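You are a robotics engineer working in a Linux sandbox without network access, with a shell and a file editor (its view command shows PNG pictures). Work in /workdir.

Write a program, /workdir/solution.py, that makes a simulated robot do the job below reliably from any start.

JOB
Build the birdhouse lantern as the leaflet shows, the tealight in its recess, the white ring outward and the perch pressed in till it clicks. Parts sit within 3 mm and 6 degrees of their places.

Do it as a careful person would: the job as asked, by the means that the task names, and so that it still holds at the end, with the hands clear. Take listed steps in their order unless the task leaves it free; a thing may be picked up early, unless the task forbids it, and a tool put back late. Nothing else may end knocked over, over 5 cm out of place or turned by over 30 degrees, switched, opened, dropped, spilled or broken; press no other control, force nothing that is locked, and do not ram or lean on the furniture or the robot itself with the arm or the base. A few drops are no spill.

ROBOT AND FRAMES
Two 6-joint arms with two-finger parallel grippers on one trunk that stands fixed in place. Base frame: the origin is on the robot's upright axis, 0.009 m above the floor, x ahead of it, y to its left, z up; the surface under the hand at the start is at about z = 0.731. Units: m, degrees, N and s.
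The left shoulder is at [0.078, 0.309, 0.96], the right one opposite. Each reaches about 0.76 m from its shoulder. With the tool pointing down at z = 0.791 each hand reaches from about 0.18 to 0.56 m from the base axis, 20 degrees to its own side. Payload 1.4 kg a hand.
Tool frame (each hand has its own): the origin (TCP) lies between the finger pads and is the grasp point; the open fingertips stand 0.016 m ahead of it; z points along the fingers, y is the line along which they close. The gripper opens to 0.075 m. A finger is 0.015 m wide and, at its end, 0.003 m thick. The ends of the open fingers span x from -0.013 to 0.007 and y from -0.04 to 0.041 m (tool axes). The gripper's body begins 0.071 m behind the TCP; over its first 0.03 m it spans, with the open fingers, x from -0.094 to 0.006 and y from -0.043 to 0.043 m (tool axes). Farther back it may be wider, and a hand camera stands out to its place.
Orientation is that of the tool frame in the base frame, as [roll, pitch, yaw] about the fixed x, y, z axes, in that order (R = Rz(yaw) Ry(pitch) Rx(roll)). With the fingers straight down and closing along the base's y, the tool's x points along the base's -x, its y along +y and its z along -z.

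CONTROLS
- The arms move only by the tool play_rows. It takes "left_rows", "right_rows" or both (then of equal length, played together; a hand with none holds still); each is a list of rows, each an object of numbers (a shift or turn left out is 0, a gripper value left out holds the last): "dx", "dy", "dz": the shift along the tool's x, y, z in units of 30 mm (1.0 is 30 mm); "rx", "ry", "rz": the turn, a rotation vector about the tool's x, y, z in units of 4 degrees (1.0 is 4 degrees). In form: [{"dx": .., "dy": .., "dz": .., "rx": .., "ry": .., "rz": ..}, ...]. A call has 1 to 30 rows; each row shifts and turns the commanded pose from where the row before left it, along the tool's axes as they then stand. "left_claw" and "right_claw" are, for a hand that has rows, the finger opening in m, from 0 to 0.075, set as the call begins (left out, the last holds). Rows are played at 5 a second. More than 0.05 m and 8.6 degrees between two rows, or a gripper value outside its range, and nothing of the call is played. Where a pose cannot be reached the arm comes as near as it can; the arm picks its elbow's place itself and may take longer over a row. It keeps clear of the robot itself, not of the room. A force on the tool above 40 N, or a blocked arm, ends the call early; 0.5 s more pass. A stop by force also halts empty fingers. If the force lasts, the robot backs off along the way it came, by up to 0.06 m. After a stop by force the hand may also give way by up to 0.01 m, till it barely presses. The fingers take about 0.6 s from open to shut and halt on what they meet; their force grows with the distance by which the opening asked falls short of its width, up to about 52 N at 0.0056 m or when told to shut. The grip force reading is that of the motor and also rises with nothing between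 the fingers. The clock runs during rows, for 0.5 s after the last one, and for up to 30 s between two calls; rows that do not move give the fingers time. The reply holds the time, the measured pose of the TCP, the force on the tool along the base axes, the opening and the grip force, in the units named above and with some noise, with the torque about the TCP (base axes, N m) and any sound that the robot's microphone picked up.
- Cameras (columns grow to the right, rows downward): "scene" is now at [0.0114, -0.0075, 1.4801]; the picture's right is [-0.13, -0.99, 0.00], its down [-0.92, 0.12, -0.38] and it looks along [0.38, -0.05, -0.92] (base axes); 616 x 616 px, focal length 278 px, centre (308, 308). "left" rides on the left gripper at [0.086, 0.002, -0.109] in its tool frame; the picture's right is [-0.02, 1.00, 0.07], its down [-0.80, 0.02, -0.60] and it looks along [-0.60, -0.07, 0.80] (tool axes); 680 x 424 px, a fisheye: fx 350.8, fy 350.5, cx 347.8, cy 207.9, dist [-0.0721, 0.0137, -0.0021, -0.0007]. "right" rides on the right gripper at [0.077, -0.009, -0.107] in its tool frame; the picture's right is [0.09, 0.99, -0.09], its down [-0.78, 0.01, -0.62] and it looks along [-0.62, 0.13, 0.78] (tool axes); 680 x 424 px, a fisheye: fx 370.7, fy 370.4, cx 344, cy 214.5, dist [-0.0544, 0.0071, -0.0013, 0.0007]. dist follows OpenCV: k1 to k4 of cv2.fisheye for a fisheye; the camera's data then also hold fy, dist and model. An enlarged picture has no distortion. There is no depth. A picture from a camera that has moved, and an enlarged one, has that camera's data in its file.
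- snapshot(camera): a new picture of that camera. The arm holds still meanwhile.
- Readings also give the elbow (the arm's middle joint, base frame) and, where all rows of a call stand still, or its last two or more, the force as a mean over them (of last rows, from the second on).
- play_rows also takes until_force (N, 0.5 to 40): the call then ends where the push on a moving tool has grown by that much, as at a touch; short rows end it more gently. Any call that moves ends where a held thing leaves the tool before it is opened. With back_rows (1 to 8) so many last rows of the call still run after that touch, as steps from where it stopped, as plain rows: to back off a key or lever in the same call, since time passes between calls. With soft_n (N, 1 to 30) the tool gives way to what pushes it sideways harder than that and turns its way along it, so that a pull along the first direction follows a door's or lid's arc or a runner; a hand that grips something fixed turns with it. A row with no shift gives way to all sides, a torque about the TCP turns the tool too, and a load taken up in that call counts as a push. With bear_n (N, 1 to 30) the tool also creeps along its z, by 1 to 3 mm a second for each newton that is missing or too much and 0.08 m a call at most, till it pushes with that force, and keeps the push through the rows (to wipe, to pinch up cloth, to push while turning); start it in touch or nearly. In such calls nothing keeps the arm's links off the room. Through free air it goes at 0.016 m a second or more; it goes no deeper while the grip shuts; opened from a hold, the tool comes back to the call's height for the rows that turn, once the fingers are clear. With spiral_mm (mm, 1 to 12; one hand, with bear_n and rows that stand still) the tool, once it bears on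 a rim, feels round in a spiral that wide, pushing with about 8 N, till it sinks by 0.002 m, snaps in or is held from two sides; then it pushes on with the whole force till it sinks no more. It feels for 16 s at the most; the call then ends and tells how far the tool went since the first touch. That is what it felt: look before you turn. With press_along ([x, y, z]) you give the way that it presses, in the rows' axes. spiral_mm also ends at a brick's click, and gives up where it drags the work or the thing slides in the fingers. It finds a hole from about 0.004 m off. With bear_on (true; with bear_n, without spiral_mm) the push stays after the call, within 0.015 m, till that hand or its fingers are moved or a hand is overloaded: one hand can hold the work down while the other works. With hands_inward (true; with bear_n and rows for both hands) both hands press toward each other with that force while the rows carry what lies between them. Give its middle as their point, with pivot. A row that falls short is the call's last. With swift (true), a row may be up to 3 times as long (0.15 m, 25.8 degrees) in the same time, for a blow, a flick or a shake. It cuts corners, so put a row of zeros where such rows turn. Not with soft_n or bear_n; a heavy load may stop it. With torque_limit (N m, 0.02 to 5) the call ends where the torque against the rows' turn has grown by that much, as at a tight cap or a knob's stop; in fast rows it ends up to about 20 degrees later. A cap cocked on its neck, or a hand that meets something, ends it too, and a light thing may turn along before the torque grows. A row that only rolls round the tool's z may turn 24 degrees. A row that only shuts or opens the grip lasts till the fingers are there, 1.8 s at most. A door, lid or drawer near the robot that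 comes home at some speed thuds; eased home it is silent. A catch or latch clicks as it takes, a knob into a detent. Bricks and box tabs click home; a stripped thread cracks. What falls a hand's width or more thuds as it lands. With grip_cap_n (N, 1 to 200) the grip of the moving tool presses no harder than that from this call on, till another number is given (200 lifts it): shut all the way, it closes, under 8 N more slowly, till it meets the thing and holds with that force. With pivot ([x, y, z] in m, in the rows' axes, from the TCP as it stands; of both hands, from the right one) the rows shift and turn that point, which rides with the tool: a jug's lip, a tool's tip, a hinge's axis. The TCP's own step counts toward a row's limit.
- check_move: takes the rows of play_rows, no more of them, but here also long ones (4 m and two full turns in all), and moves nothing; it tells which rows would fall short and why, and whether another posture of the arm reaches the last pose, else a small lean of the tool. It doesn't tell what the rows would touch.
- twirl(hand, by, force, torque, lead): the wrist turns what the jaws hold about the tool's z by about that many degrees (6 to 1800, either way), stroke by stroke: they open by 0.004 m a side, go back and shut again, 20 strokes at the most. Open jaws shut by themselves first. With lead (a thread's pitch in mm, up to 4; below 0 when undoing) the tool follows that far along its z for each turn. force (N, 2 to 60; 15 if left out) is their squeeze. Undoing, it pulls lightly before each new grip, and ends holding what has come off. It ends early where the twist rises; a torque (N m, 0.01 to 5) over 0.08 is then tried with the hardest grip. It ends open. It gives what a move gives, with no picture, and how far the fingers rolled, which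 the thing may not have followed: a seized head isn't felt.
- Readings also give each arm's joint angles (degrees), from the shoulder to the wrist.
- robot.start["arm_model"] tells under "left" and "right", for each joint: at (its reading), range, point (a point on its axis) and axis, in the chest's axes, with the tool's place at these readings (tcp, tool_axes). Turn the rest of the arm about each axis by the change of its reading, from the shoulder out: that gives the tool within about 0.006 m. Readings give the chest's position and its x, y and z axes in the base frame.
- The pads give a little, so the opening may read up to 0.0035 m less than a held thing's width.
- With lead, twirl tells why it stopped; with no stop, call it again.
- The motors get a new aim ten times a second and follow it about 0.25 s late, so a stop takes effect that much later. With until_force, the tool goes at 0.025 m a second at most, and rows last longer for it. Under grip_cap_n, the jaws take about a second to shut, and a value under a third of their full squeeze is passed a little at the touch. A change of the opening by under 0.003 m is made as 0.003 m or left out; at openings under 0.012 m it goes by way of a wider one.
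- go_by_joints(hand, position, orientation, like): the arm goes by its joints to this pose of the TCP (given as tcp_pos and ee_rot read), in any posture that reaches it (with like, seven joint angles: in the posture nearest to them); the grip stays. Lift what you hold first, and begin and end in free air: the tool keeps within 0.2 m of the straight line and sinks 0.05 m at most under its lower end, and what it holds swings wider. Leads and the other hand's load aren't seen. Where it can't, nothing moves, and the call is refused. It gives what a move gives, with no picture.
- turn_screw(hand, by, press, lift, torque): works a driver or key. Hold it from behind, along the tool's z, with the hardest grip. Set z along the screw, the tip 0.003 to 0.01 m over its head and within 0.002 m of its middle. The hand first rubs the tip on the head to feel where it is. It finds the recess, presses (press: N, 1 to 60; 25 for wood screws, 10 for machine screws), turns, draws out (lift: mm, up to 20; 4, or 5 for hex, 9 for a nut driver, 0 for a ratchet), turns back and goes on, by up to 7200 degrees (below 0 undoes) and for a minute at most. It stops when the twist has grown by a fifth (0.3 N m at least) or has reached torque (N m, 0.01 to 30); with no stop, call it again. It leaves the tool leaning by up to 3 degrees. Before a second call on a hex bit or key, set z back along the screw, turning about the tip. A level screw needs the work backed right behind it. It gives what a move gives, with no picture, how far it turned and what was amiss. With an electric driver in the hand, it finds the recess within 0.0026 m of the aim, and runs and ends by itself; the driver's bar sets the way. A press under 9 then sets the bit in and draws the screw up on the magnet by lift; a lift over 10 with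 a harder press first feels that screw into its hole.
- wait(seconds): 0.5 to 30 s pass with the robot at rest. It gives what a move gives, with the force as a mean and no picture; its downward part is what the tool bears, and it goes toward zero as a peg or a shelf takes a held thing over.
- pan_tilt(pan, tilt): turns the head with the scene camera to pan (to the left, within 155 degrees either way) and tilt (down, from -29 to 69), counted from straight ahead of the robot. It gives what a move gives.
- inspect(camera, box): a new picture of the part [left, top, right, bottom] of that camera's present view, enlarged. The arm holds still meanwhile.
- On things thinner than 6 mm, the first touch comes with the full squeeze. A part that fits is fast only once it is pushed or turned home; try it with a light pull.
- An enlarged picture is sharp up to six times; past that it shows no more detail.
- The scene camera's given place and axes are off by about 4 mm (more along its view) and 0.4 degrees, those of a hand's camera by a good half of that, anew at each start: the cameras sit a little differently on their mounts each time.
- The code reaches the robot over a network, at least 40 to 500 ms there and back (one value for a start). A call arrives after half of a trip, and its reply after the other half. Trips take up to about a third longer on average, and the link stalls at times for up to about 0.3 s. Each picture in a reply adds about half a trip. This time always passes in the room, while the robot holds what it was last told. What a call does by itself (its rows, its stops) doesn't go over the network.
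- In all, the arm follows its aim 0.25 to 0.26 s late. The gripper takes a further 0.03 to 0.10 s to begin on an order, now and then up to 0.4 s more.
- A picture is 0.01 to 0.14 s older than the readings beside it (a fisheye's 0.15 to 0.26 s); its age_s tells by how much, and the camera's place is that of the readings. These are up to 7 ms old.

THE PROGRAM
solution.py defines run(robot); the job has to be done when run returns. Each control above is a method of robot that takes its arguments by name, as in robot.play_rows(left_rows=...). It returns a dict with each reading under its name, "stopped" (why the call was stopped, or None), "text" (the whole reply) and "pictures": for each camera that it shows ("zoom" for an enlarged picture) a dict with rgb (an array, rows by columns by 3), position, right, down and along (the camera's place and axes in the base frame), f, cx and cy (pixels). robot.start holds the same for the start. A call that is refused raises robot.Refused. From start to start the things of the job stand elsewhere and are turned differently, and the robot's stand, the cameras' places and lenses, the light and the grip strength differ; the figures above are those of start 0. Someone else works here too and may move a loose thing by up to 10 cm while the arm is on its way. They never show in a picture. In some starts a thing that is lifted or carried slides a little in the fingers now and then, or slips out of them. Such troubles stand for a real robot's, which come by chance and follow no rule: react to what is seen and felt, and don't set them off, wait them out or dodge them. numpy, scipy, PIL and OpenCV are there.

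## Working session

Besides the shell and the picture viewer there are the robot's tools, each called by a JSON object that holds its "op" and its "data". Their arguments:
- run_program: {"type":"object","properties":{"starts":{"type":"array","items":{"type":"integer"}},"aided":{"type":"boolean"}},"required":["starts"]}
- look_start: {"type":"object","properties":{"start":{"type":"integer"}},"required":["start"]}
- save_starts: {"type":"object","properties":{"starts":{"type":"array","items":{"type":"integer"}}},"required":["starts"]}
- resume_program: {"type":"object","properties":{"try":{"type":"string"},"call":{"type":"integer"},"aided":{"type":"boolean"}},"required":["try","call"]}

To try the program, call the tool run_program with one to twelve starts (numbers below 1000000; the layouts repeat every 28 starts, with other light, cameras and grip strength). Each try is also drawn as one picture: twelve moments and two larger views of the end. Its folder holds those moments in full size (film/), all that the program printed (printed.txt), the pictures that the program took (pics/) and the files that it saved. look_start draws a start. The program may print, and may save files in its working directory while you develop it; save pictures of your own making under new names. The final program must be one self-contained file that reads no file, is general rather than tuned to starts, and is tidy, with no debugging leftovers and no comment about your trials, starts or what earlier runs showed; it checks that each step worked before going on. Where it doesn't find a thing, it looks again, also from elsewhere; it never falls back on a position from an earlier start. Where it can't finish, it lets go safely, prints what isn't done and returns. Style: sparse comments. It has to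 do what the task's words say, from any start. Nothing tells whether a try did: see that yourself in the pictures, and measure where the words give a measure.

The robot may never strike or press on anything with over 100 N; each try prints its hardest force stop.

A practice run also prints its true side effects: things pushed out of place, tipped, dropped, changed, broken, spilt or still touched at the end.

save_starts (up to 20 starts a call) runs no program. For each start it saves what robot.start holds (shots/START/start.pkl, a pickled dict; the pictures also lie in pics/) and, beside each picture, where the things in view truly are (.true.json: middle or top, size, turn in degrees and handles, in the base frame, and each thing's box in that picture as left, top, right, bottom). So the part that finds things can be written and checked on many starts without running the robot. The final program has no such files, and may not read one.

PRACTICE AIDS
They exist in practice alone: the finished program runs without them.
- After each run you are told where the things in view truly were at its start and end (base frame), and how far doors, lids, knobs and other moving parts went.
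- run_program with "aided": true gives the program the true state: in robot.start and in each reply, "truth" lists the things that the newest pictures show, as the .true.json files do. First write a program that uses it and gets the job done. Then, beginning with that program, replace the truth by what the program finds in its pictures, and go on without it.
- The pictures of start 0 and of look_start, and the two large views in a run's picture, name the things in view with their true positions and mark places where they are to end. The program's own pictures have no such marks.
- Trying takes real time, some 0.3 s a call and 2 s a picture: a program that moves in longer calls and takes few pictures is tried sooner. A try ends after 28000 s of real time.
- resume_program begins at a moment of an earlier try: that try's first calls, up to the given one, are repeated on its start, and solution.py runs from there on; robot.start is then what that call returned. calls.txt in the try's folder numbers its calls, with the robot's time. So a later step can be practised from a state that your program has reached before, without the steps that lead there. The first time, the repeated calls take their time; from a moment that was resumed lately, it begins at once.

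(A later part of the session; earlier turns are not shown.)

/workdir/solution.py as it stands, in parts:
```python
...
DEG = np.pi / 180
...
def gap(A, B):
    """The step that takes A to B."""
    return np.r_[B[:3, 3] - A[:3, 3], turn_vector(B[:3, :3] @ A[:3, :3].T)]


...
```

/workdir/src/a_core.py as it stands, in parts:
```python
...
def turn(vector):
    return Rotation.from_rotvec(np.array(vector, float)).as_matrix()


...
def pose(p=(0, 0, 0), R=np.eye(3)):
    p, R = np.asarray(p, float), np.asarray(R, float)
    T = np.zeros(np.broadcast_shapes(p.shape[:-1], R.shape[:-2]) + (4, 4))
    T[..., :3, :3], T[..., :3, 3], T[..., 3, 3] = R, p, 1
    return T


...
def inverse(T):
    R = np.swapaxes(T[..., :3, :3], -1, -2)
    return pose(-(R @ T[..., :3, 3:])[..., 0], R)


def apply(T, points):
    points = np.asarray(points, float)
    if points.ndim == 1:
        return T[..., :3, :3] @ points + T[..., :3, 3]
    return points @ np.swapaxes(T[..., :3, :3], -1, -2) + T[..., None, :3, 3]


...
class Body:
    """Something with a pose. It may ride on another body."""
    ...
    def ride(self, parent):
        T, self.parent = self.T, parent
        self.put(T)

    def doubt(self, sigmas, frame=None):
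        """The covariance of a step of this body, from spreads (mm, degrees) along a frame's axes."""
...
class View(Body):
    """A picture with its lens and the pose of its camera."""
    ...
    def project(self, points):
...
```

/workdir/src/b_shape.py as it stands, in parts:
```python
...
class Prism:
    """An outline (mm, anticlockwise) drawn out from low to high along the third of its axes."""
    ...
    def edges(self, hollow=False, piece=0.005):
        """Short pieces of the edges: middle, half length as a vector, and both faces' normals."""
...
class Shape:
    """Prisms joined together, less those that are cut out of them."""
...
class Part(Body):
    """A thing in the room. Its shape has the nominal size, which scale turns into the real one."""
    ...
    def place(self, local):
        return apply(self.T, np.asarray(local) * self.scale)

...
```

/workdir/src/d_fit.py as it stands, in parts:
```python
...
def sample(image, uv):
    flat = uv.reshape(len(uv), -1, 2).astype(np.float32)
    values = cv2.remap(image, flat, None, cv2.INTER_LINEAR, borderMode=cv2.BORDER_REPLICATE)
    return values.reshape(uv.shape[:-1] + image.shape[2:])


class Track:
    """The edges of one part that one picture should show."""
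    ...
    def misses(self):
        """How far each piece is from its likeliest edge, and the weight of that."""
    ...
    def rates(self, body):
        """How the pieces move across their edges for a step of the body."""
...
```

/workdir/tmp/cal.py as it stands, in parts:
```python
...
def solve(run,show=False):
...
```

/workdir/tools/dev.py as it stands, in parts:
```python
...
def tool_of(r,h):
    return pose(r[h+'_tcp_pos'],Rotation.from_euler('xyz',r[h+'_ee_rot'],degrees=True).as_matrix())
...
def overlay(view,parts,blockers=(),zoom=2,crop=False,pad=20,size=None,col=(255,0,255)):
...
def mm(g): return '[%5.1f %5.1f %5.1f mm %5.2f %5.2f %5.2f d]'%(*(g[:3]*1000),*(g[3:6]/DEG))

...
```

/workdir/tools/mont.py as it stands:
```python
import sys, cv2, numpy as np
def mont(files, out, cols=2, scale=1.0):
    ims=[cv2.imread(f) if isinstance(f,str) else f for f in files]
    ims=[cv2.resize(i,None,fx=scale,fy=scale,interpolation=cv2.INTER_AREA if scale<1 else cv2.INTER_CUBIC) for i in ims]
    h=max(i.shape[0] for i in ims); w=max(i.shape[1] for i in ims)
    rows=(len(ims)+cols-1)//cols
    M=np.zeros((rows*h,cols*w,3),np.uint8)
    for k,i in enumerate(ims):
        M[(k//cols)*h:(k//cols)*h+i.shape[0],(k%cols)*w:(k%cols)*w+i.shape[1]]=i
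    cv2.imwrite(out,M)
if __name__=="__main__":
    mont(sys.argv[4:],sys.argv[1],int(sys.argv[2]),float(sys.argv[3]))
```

View /workdir/tmp/a.png

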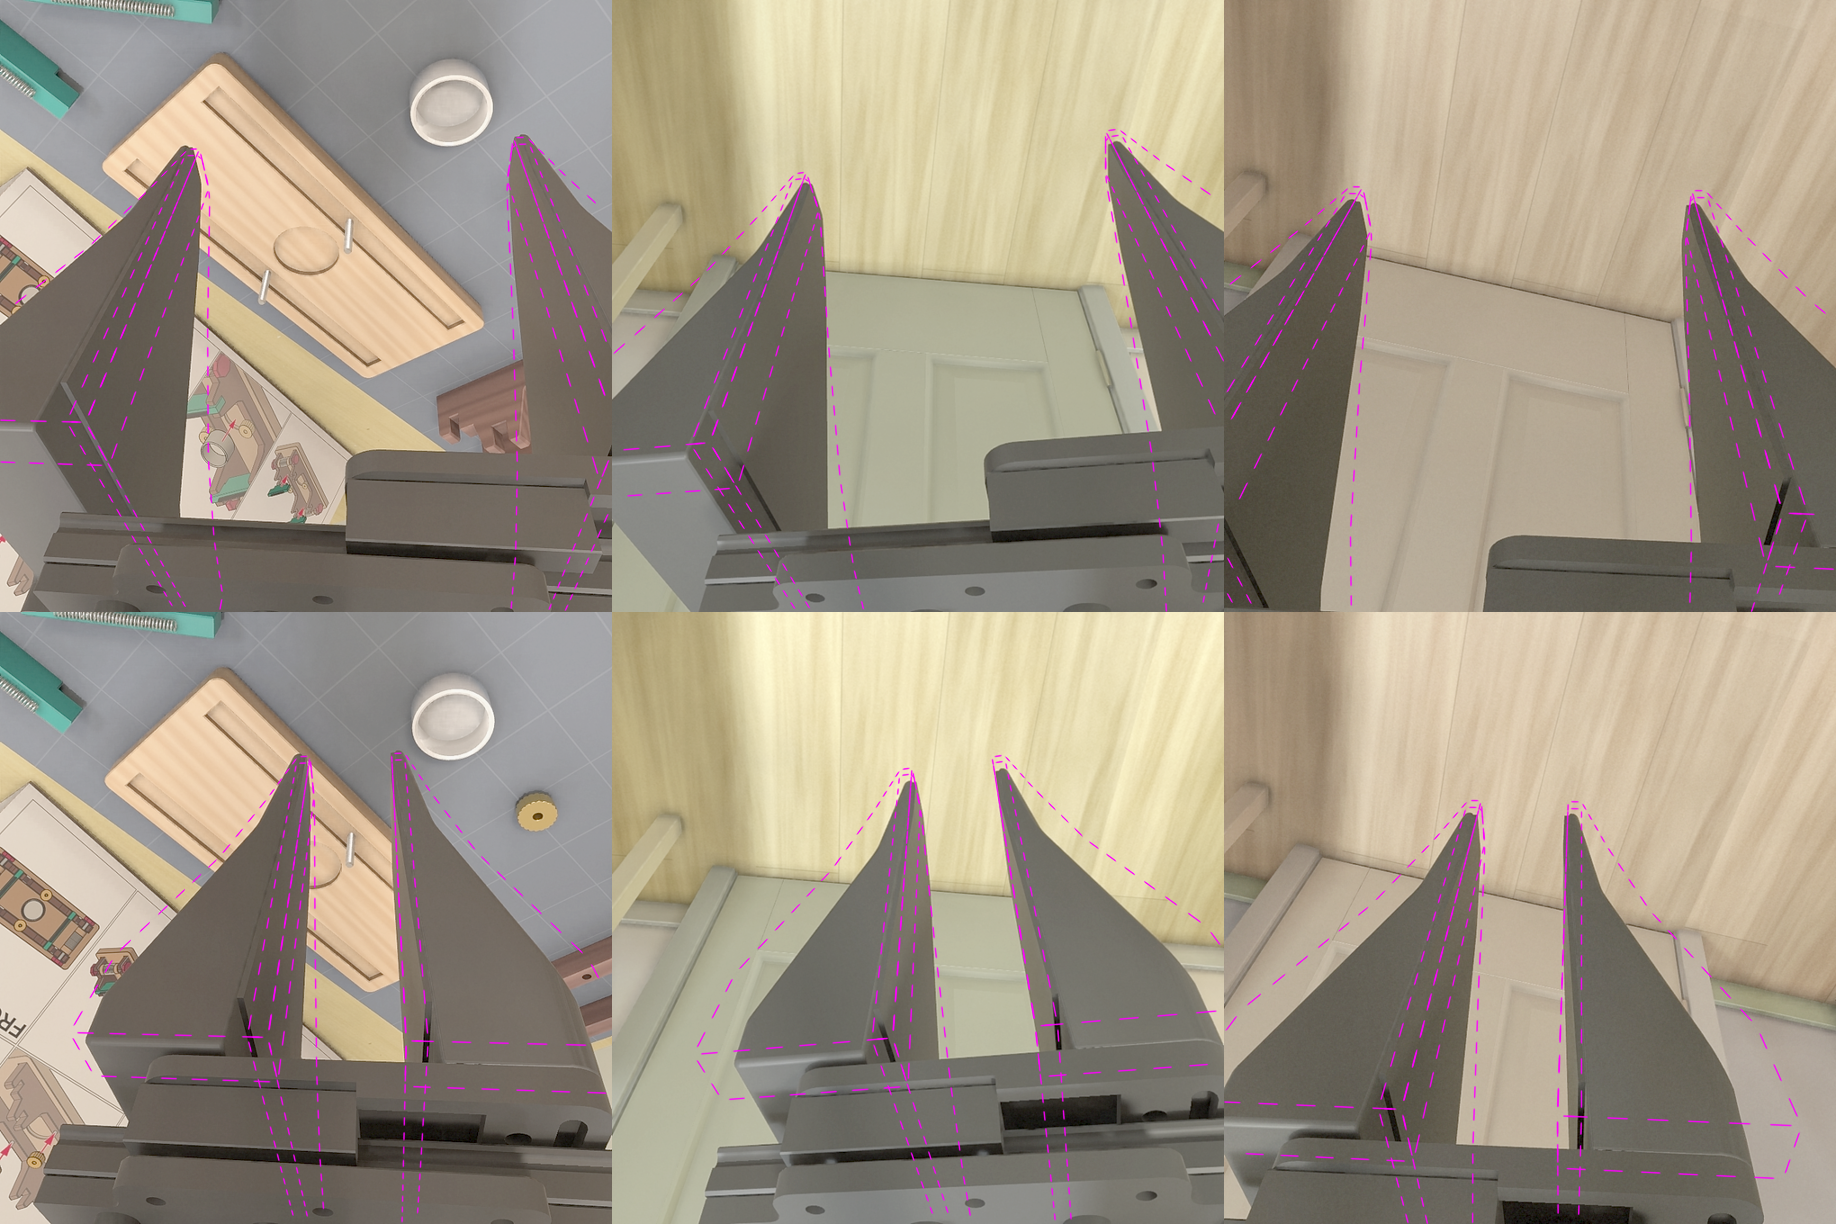

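```bash
cd /workdir && cat > tmp/t.py <<'E'
exec(open('/workdir/tools/dev.py').read())
R={}
for f in sorted(glob.glob('runs/017_start*/data.pkl')):
    d=pickle.load(open(f,'rb'))
    for h,r,p in d['fingers']:
        v=View.of(p); M=tool_of(r,h); w=r[h+'_grip_width']
        zs=np.arange(26,-46,-0.2); ys=np.arange(-62,62,0.1)
        A,B=np.meshgrid(ys,zs); P=apply(M,np.stack([0*A+7,A,B],-1).reshape(-1,3)/1000).reshape(A.shape+(3,))
        im=sample(v.rgb,v.project(P)).astype(float); g=im.mean(2)
        if g[:20].min()<70: continue
        th=(np.percentile(g[250:],15)+g[:20].min())/2
        out=[]
        for sg in (1,-1):
            m=(g<th)&(A*sg>0); k=np.flatnonzero(m.sum(1)>5)[0]
            out.append([zs[k]]+[e for dz in (1,3,6,10,15,20,25,30,40,50) for e in (abs(ys[m[k+5*dz]]).min()-w*500,abs(ys[m[k+5*dz]]).max()-w*500)])
        out=np.array(out); R.setdefault(round(w,2),[]).append(np.r_[out.mean(0),(out[0,4]-out[1,4])/2,w*1000])
for w,a in R.items(): a=np.array(a); print(w,len(a)); print(np.median(a,0).round(1)); print(a[:,[0,3,4,-2,-1]].T.round(1))
E
python3 tmp/t.py
```

```text
0.07 3
[ 11.3  -2.1   1.   -2.7   2.6  -3.6   3.1  -4.9   3.9  -5.7   4.7  -6.7   5.7  -7.5  10.1  -8.4   8.4 -10.1  17.8 -14.7  19.9   0.8  74.9]
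[[  9.8  13.8  11.3]
 [ -2.7 -17.4  -2.3]
 [  9.3   2.6   1.4]
 [ -7.3   0.9   0.8]
 [ 75.   74.9  74.9]]
0.02 3
[10.4 -0.4  2.1 -0.5  2.5 -0.8  3.5 -0.8  4.2 -1.4  5.1 -1.7  6.  -1.5 22.2 -2.  22.5 -2.7 24.6 -2.8 26.9  0.7 20. ]
[[10.4 13.  10.4]
 [-0.5 -3.  -0.5]
 [ 2.5  2.9  2.5]
 [ 0.5  1.3  0.7]
 [20.2 19.8 20. ]]
```

```bash
cd /workdir && cat >> tools/dev.py <<'E'

def shapefit(make,free,items,iters=(2,1.5,1,.7,.5,.3,.3),minsup=0.4,par=None):
    "make(**par)->{kind:Shape}; items: (list of (view,part,blockers), doubts)"
    import inspect
    par={**{k:float(p.default) for k,p in inspect.signature(make).parameters.items()},**(par or {})}; free=free.split() if free else list(par); n=len(free); p0=dict(par)
    homes=[{b:b.seat for b in D} for _,D in items]
    for sp in iters:
        base=make(**par); dE={k:[] for k in base}
        for k in free:
            for eps in (0.01,-0.01,0.002):
                alt=make(**{**par,k:par[k]+eps})
                if all(alt[j].edges.shape==base[j].edges.shape and abs(alt[j].edges[:,0]-base[j].edges[:,0]).max()<3e-4 for j in base): break
            else: print('bad',k); alt=base
            for j in base: dE[j].append((alt[j].edges[:,0]-base[j].edges[:,0])/eps)
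        key={j:{e.tobytes():i for i,e in enumerate(base[j].edges)} for j in base}
        H=np.eye(n)/2.**2; g=H@np.array([p0[k]-par[k] for k in free]); sups=[]
        for (L,D),hm in zip(items,homes):
            for v,p,b in L: p.shape=base.get(p.kind,p.shape)
            ts=[t for v,p,b in L if len((t:=Track(v,p,[p,*b])).edges)]
            if not ts: sups.append(0); continue
            fit(ts,D,(sp,),hm); sups.append(np.mean([t.support for t in ts]))
            if sups[-1]<minsup: continue
            J=[];A=[]
            for t in ts:
                J.append(np.hstack([t.rates(b) for b in D])); a=np.zeros((len(t.edges),n))
                if t.part.kind in base:
                    idx=[key[t.part.kind][e.tobytes()] for e in t.edges]; f=lambda P:(t.view.project(t.part.place(P))*t.normal).sum(1)
                    for k in range(n): a[:,k]=(f(t.edges[:,0]+dE[t.part.kind][k][idx]*0.01)-f(t.edges[:,0]))/0.01
                A.append(a)
            J=np.vstack(J);A=np.vstack(A); miss,w=np.hstack([t.misses() for t in ts])
            Hb=np.linalg.inv(block_diag(*D.values()))+J.T@(J*w[:,None]); C=A.T@(J*w[:,None])
            H+=A.T@(A*w[:,None])-C@np.linalg.solve(Hb,C.T); g+=A.T@(w*miss)
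        x=np.linalg.solve(H,g)
        for k,name in enumerate(free): par[name]+=np.clip(x[k],-2,2)
    sd=np.sqrt(np.diag(np.linalg.inv(H)))
    print(' '.join('%s=%.2f(%.2f)'%(k,par[k],sd[i]) for i,k in enumerate(free)),np.round(sups,2))
    return par,sups
E
cat > tmp/finger.py <<'E'
exec(open('/workdir/tools/dev.py').read())
def make(t0=2.0,t1=2.8,t2=6,z2=-9,t3=22,i3=2.4,a=1.0,b=2.4,x1=-8,x2=-30):
    face=[(4,-38),(4,14),(2,16),(-4,16),(x1,13.5),(x2,-7),(-55,-29),(-71,-38)]
    back=[(i3,-38),(t3,-38),(t2,z2),(t1,14),(t0,16),(0.3,16),(0,14)]
    out={}
    for name,sg in (('finger',1),('thumb',-1)):
        R=turn([sg*b*DEG,0,-sg*a*DEG])
        out[name]=Shape([Prism(face,*sorted((-sg*0.6,-sg*2.2)),None,SIDEWAYS@R.T),Prism(back,*sorted((sg*2,sg*4.5)),None,[sg*Y,Z,sg*X])])
    return out
items=[];M0=[]
for f in sorted(glob.glob('runs/017_start*/data.pkl')):
    d=pickle.load(open(f,'rb')); L=[]; cam=Body(np.eye(4))
    for h,r,p in d['fingers']:
        v=View.of(p); v.put(inverse(tool_of(r,h))@v.T); v.ride(cam); w=r[h+'_grip_width']
        L+=[(v,Part('finger',pose(Y*w/2)),[]),(v,Part('thumb',pose(-Y*w/2)),[])]
    items.append((L,{cam:cam.doubt([2,2,3,.25,.25,.25],v.T)}))
shapefit(make,'t0 t1 t2 z2 t3 i3 a b x1',items,(2,2,1.5,1,.7,.5,.3,.3,.2,.2))
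E=np.array([gap(np.eye(4),list(D)[0].T) for L,D in items])
for e in E: print(mm(e))
print(mm(E.mean(0)))
ims=[]
for k in (0,5,10):
    for j in (0,2):
        v=items[k][0][j][0]; v.rgb=((v.rgb/255.)**0.55*255).astype('u1'); ims.append(overlay(v,[items[k][0][j][1],items[k][0][j+1][1]],zoom=0.8)[80:420])
mont(ims[::2]+ims[1::2],'tmp/a.png',3)
E
python3 tmp/finger.py
```

```text
t0=2.00(2.00) t1=2.80(2.00) t2=6.00(2.00) z2=-9.00(2.00) t3=22.00(2.00) i3=2.40(2.00) a=1.00(2.00) b=2.40(2.00) x1=-8.00(2.00) [0.25 0.25 0.28 0.29 0.27 0.25 0.26 0.23 0.27 0.28 0.26 0.24]
[ -1.1   1.7   3.4 mm -0.20  0.06 -0.09 d]
[ -5.4   0.6   1.2 mm -0.07 -0.09 -0.08 d]
[ -1.6   0.1   1.5 mm -0.13  0.08 -0.01 d]
[ -3.4   0.4  -0.2 mm  0.14 -0.05 -0.05 d]
[  0.9  -0.2  -1.3 mm  0.02  0.13  0.25 d]
[  0.3   1.0  -1.5 mm  0.00  0.01 -0.02 d]
[ -3.4  -1.8   4.3 mm  0.07  0.05  0.05 d]
[ -2.3  -0.9   0.3 mm -0.08 -0.07 -0.05 d]
[ -1.6   1.6   2.2 mm -0.14  0.05  0.03 d]
[ -2.0  -0.6   2.8 mm  0.19  0.06  0.19 d]
[  0.6  -0.2  -1.8 mm  0.15  0.03  0.27 d]
[ -4.2  -0.6   4.6 mm -0.20 -0.01  0.23 d]
[ -1.9   0.1   1.3 mm -0.02  0.02  0.06 d]
```

View /workdir/tmp/a.png

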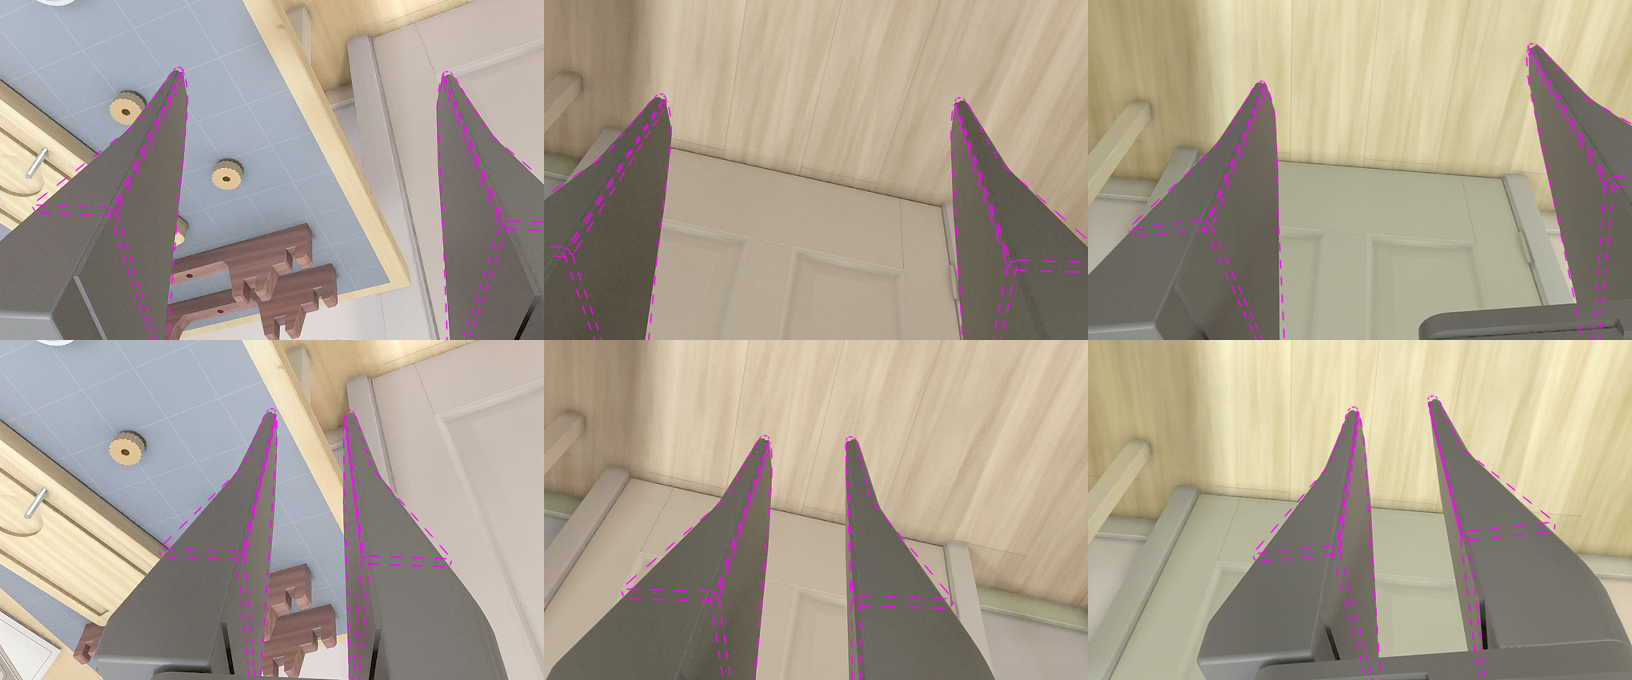

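```bash
cd /workdir && ls -la . src tools exp tmp && wc -l src/*
```

```text
.:
total 64
drwxr-xr-x 12 agent agent 4096 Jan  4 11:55 .
drwxr-xr-x 22 root  root  4096 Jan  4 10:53 ..
drwxr-xr-x  2 agent agent 4096 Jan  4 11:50 __pycache__
drwxr-xr-x  2 agent agent 4096 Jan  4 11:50 exp
drwxr-xr-x  3 agent agent 4096 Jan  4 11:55 old
drwxr-xr-x  2 agent agent 4096 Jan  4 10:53 pics
drwxr-xr-x 29 agent agent 4096 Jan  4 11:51 runs
drwxr-xr-x 36 agent agent 4096 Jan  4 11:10 shots
-rw-r--r--  1 agent agent 9929 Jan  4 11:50 solution.py
drwxr-xr-x  2 agent agent 4096 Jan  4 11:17 src
drwxr-xr-x  3 agent agent 4096 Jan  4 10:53 start0
drwxr-xr-x  2 agent agent 4096 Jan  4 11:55 tmp
drwxr-xr-x  2 agent agent 4096 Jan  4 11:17 tools

exp:
total 36
drwxr-xr-x  2 agent agent 4096 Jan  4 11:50 .
drwxr-xr-x 12 agent agent 4096 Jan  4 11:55 ..
-rw-r--r--  1 agent agent 2116 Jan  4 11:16 base.py
-rw-r--r--  1 agent agent 1481 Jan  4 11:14 calib.py
-rw-r--r--  1 agent agent 3083 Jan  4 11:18 close.py
-rw-r--r--  1 agent agent 1014 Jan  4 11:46 fine.py
-rw-r--r--  1 agent agent  714 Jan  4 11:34 push.py
-rw-r--r--  1 agent agent  671 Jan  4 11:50 survey.py
-rw-r--r--  1 agent agent  587 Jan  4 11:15 t.py

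src:
total 44
drwxr-xr-x  2 agent agent 4096 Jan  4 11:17 .
drwxr-xr-x 12 agent agent 4096 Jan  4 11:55 ..
-rw-r--r--  1 agent agent 8816 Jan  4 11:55 a_core.py
-rw-r--r--  1 agent agent 6077 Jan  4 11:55 b_shape.py
-rw-r--r--  1 agent agent 3273 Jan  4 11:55 c_kit.py
-rw-r--r--  1 agent agent 8792 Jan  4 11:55 d_fit.py

tmp:
total 4336
drwxr-xr-x  2 agent agent    4096 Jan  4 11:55 .
drwxr-xr-x 12 agent agent    4096 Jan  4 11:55 ..
-rw-r--r--  1 agent agent 1540078 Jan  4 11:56 a.png
-rw-r--r--  1 agent agent 2692387 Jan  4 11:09 b.png
-rw-r--r--  1 agent agent    1447 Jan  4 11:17 cal.py
-rw-r--r--  1 agent agent  140295 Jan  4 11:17 cal_008_start0.pkl
-rw-r--r--  1 agent agent    1750 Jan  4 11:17 err.py
-rw-r--r--  1 agent agent    6054 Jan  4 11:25 feas.py
-rw-r--r--  1 agent agent    1333 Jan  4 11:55 finger.py
-rw-r--r--  1 agent agent    7916 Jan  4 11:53 loc010.pkl
-rw-r--r--  1 agent agent    1088 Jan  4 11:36 maps.py
-rw-r--r--  1 agent agent    2234 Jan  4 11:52 sf2.py
-rw-r--r--  1 agent agent    5180 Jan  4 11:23 shapefit.py
-rw-r--r--  1 agent agent    1516 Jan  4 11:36 skew.py
-rw-r--r--  1 agent agent    1038 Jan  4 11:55 t.py

tools:
total 24
drwxr-xr-x  2 agent agent 4096 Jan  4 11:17 .
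drwxr-xr-x 12 agent agent 4096 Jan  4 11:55 ..
-rwxr-xr-x  1 agent agent  147 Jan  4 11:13 build.sh
-rw-r--r--  1 agent agent 6071 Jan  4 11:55 dev.py
-rw-r--r--  1 agent agent  632 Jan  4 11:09 mont.py
  249 src/a_core.py
  130 src/b_shape.py
   54 src/c_kit.py
  163 src/d_fit.py
  596 total
```

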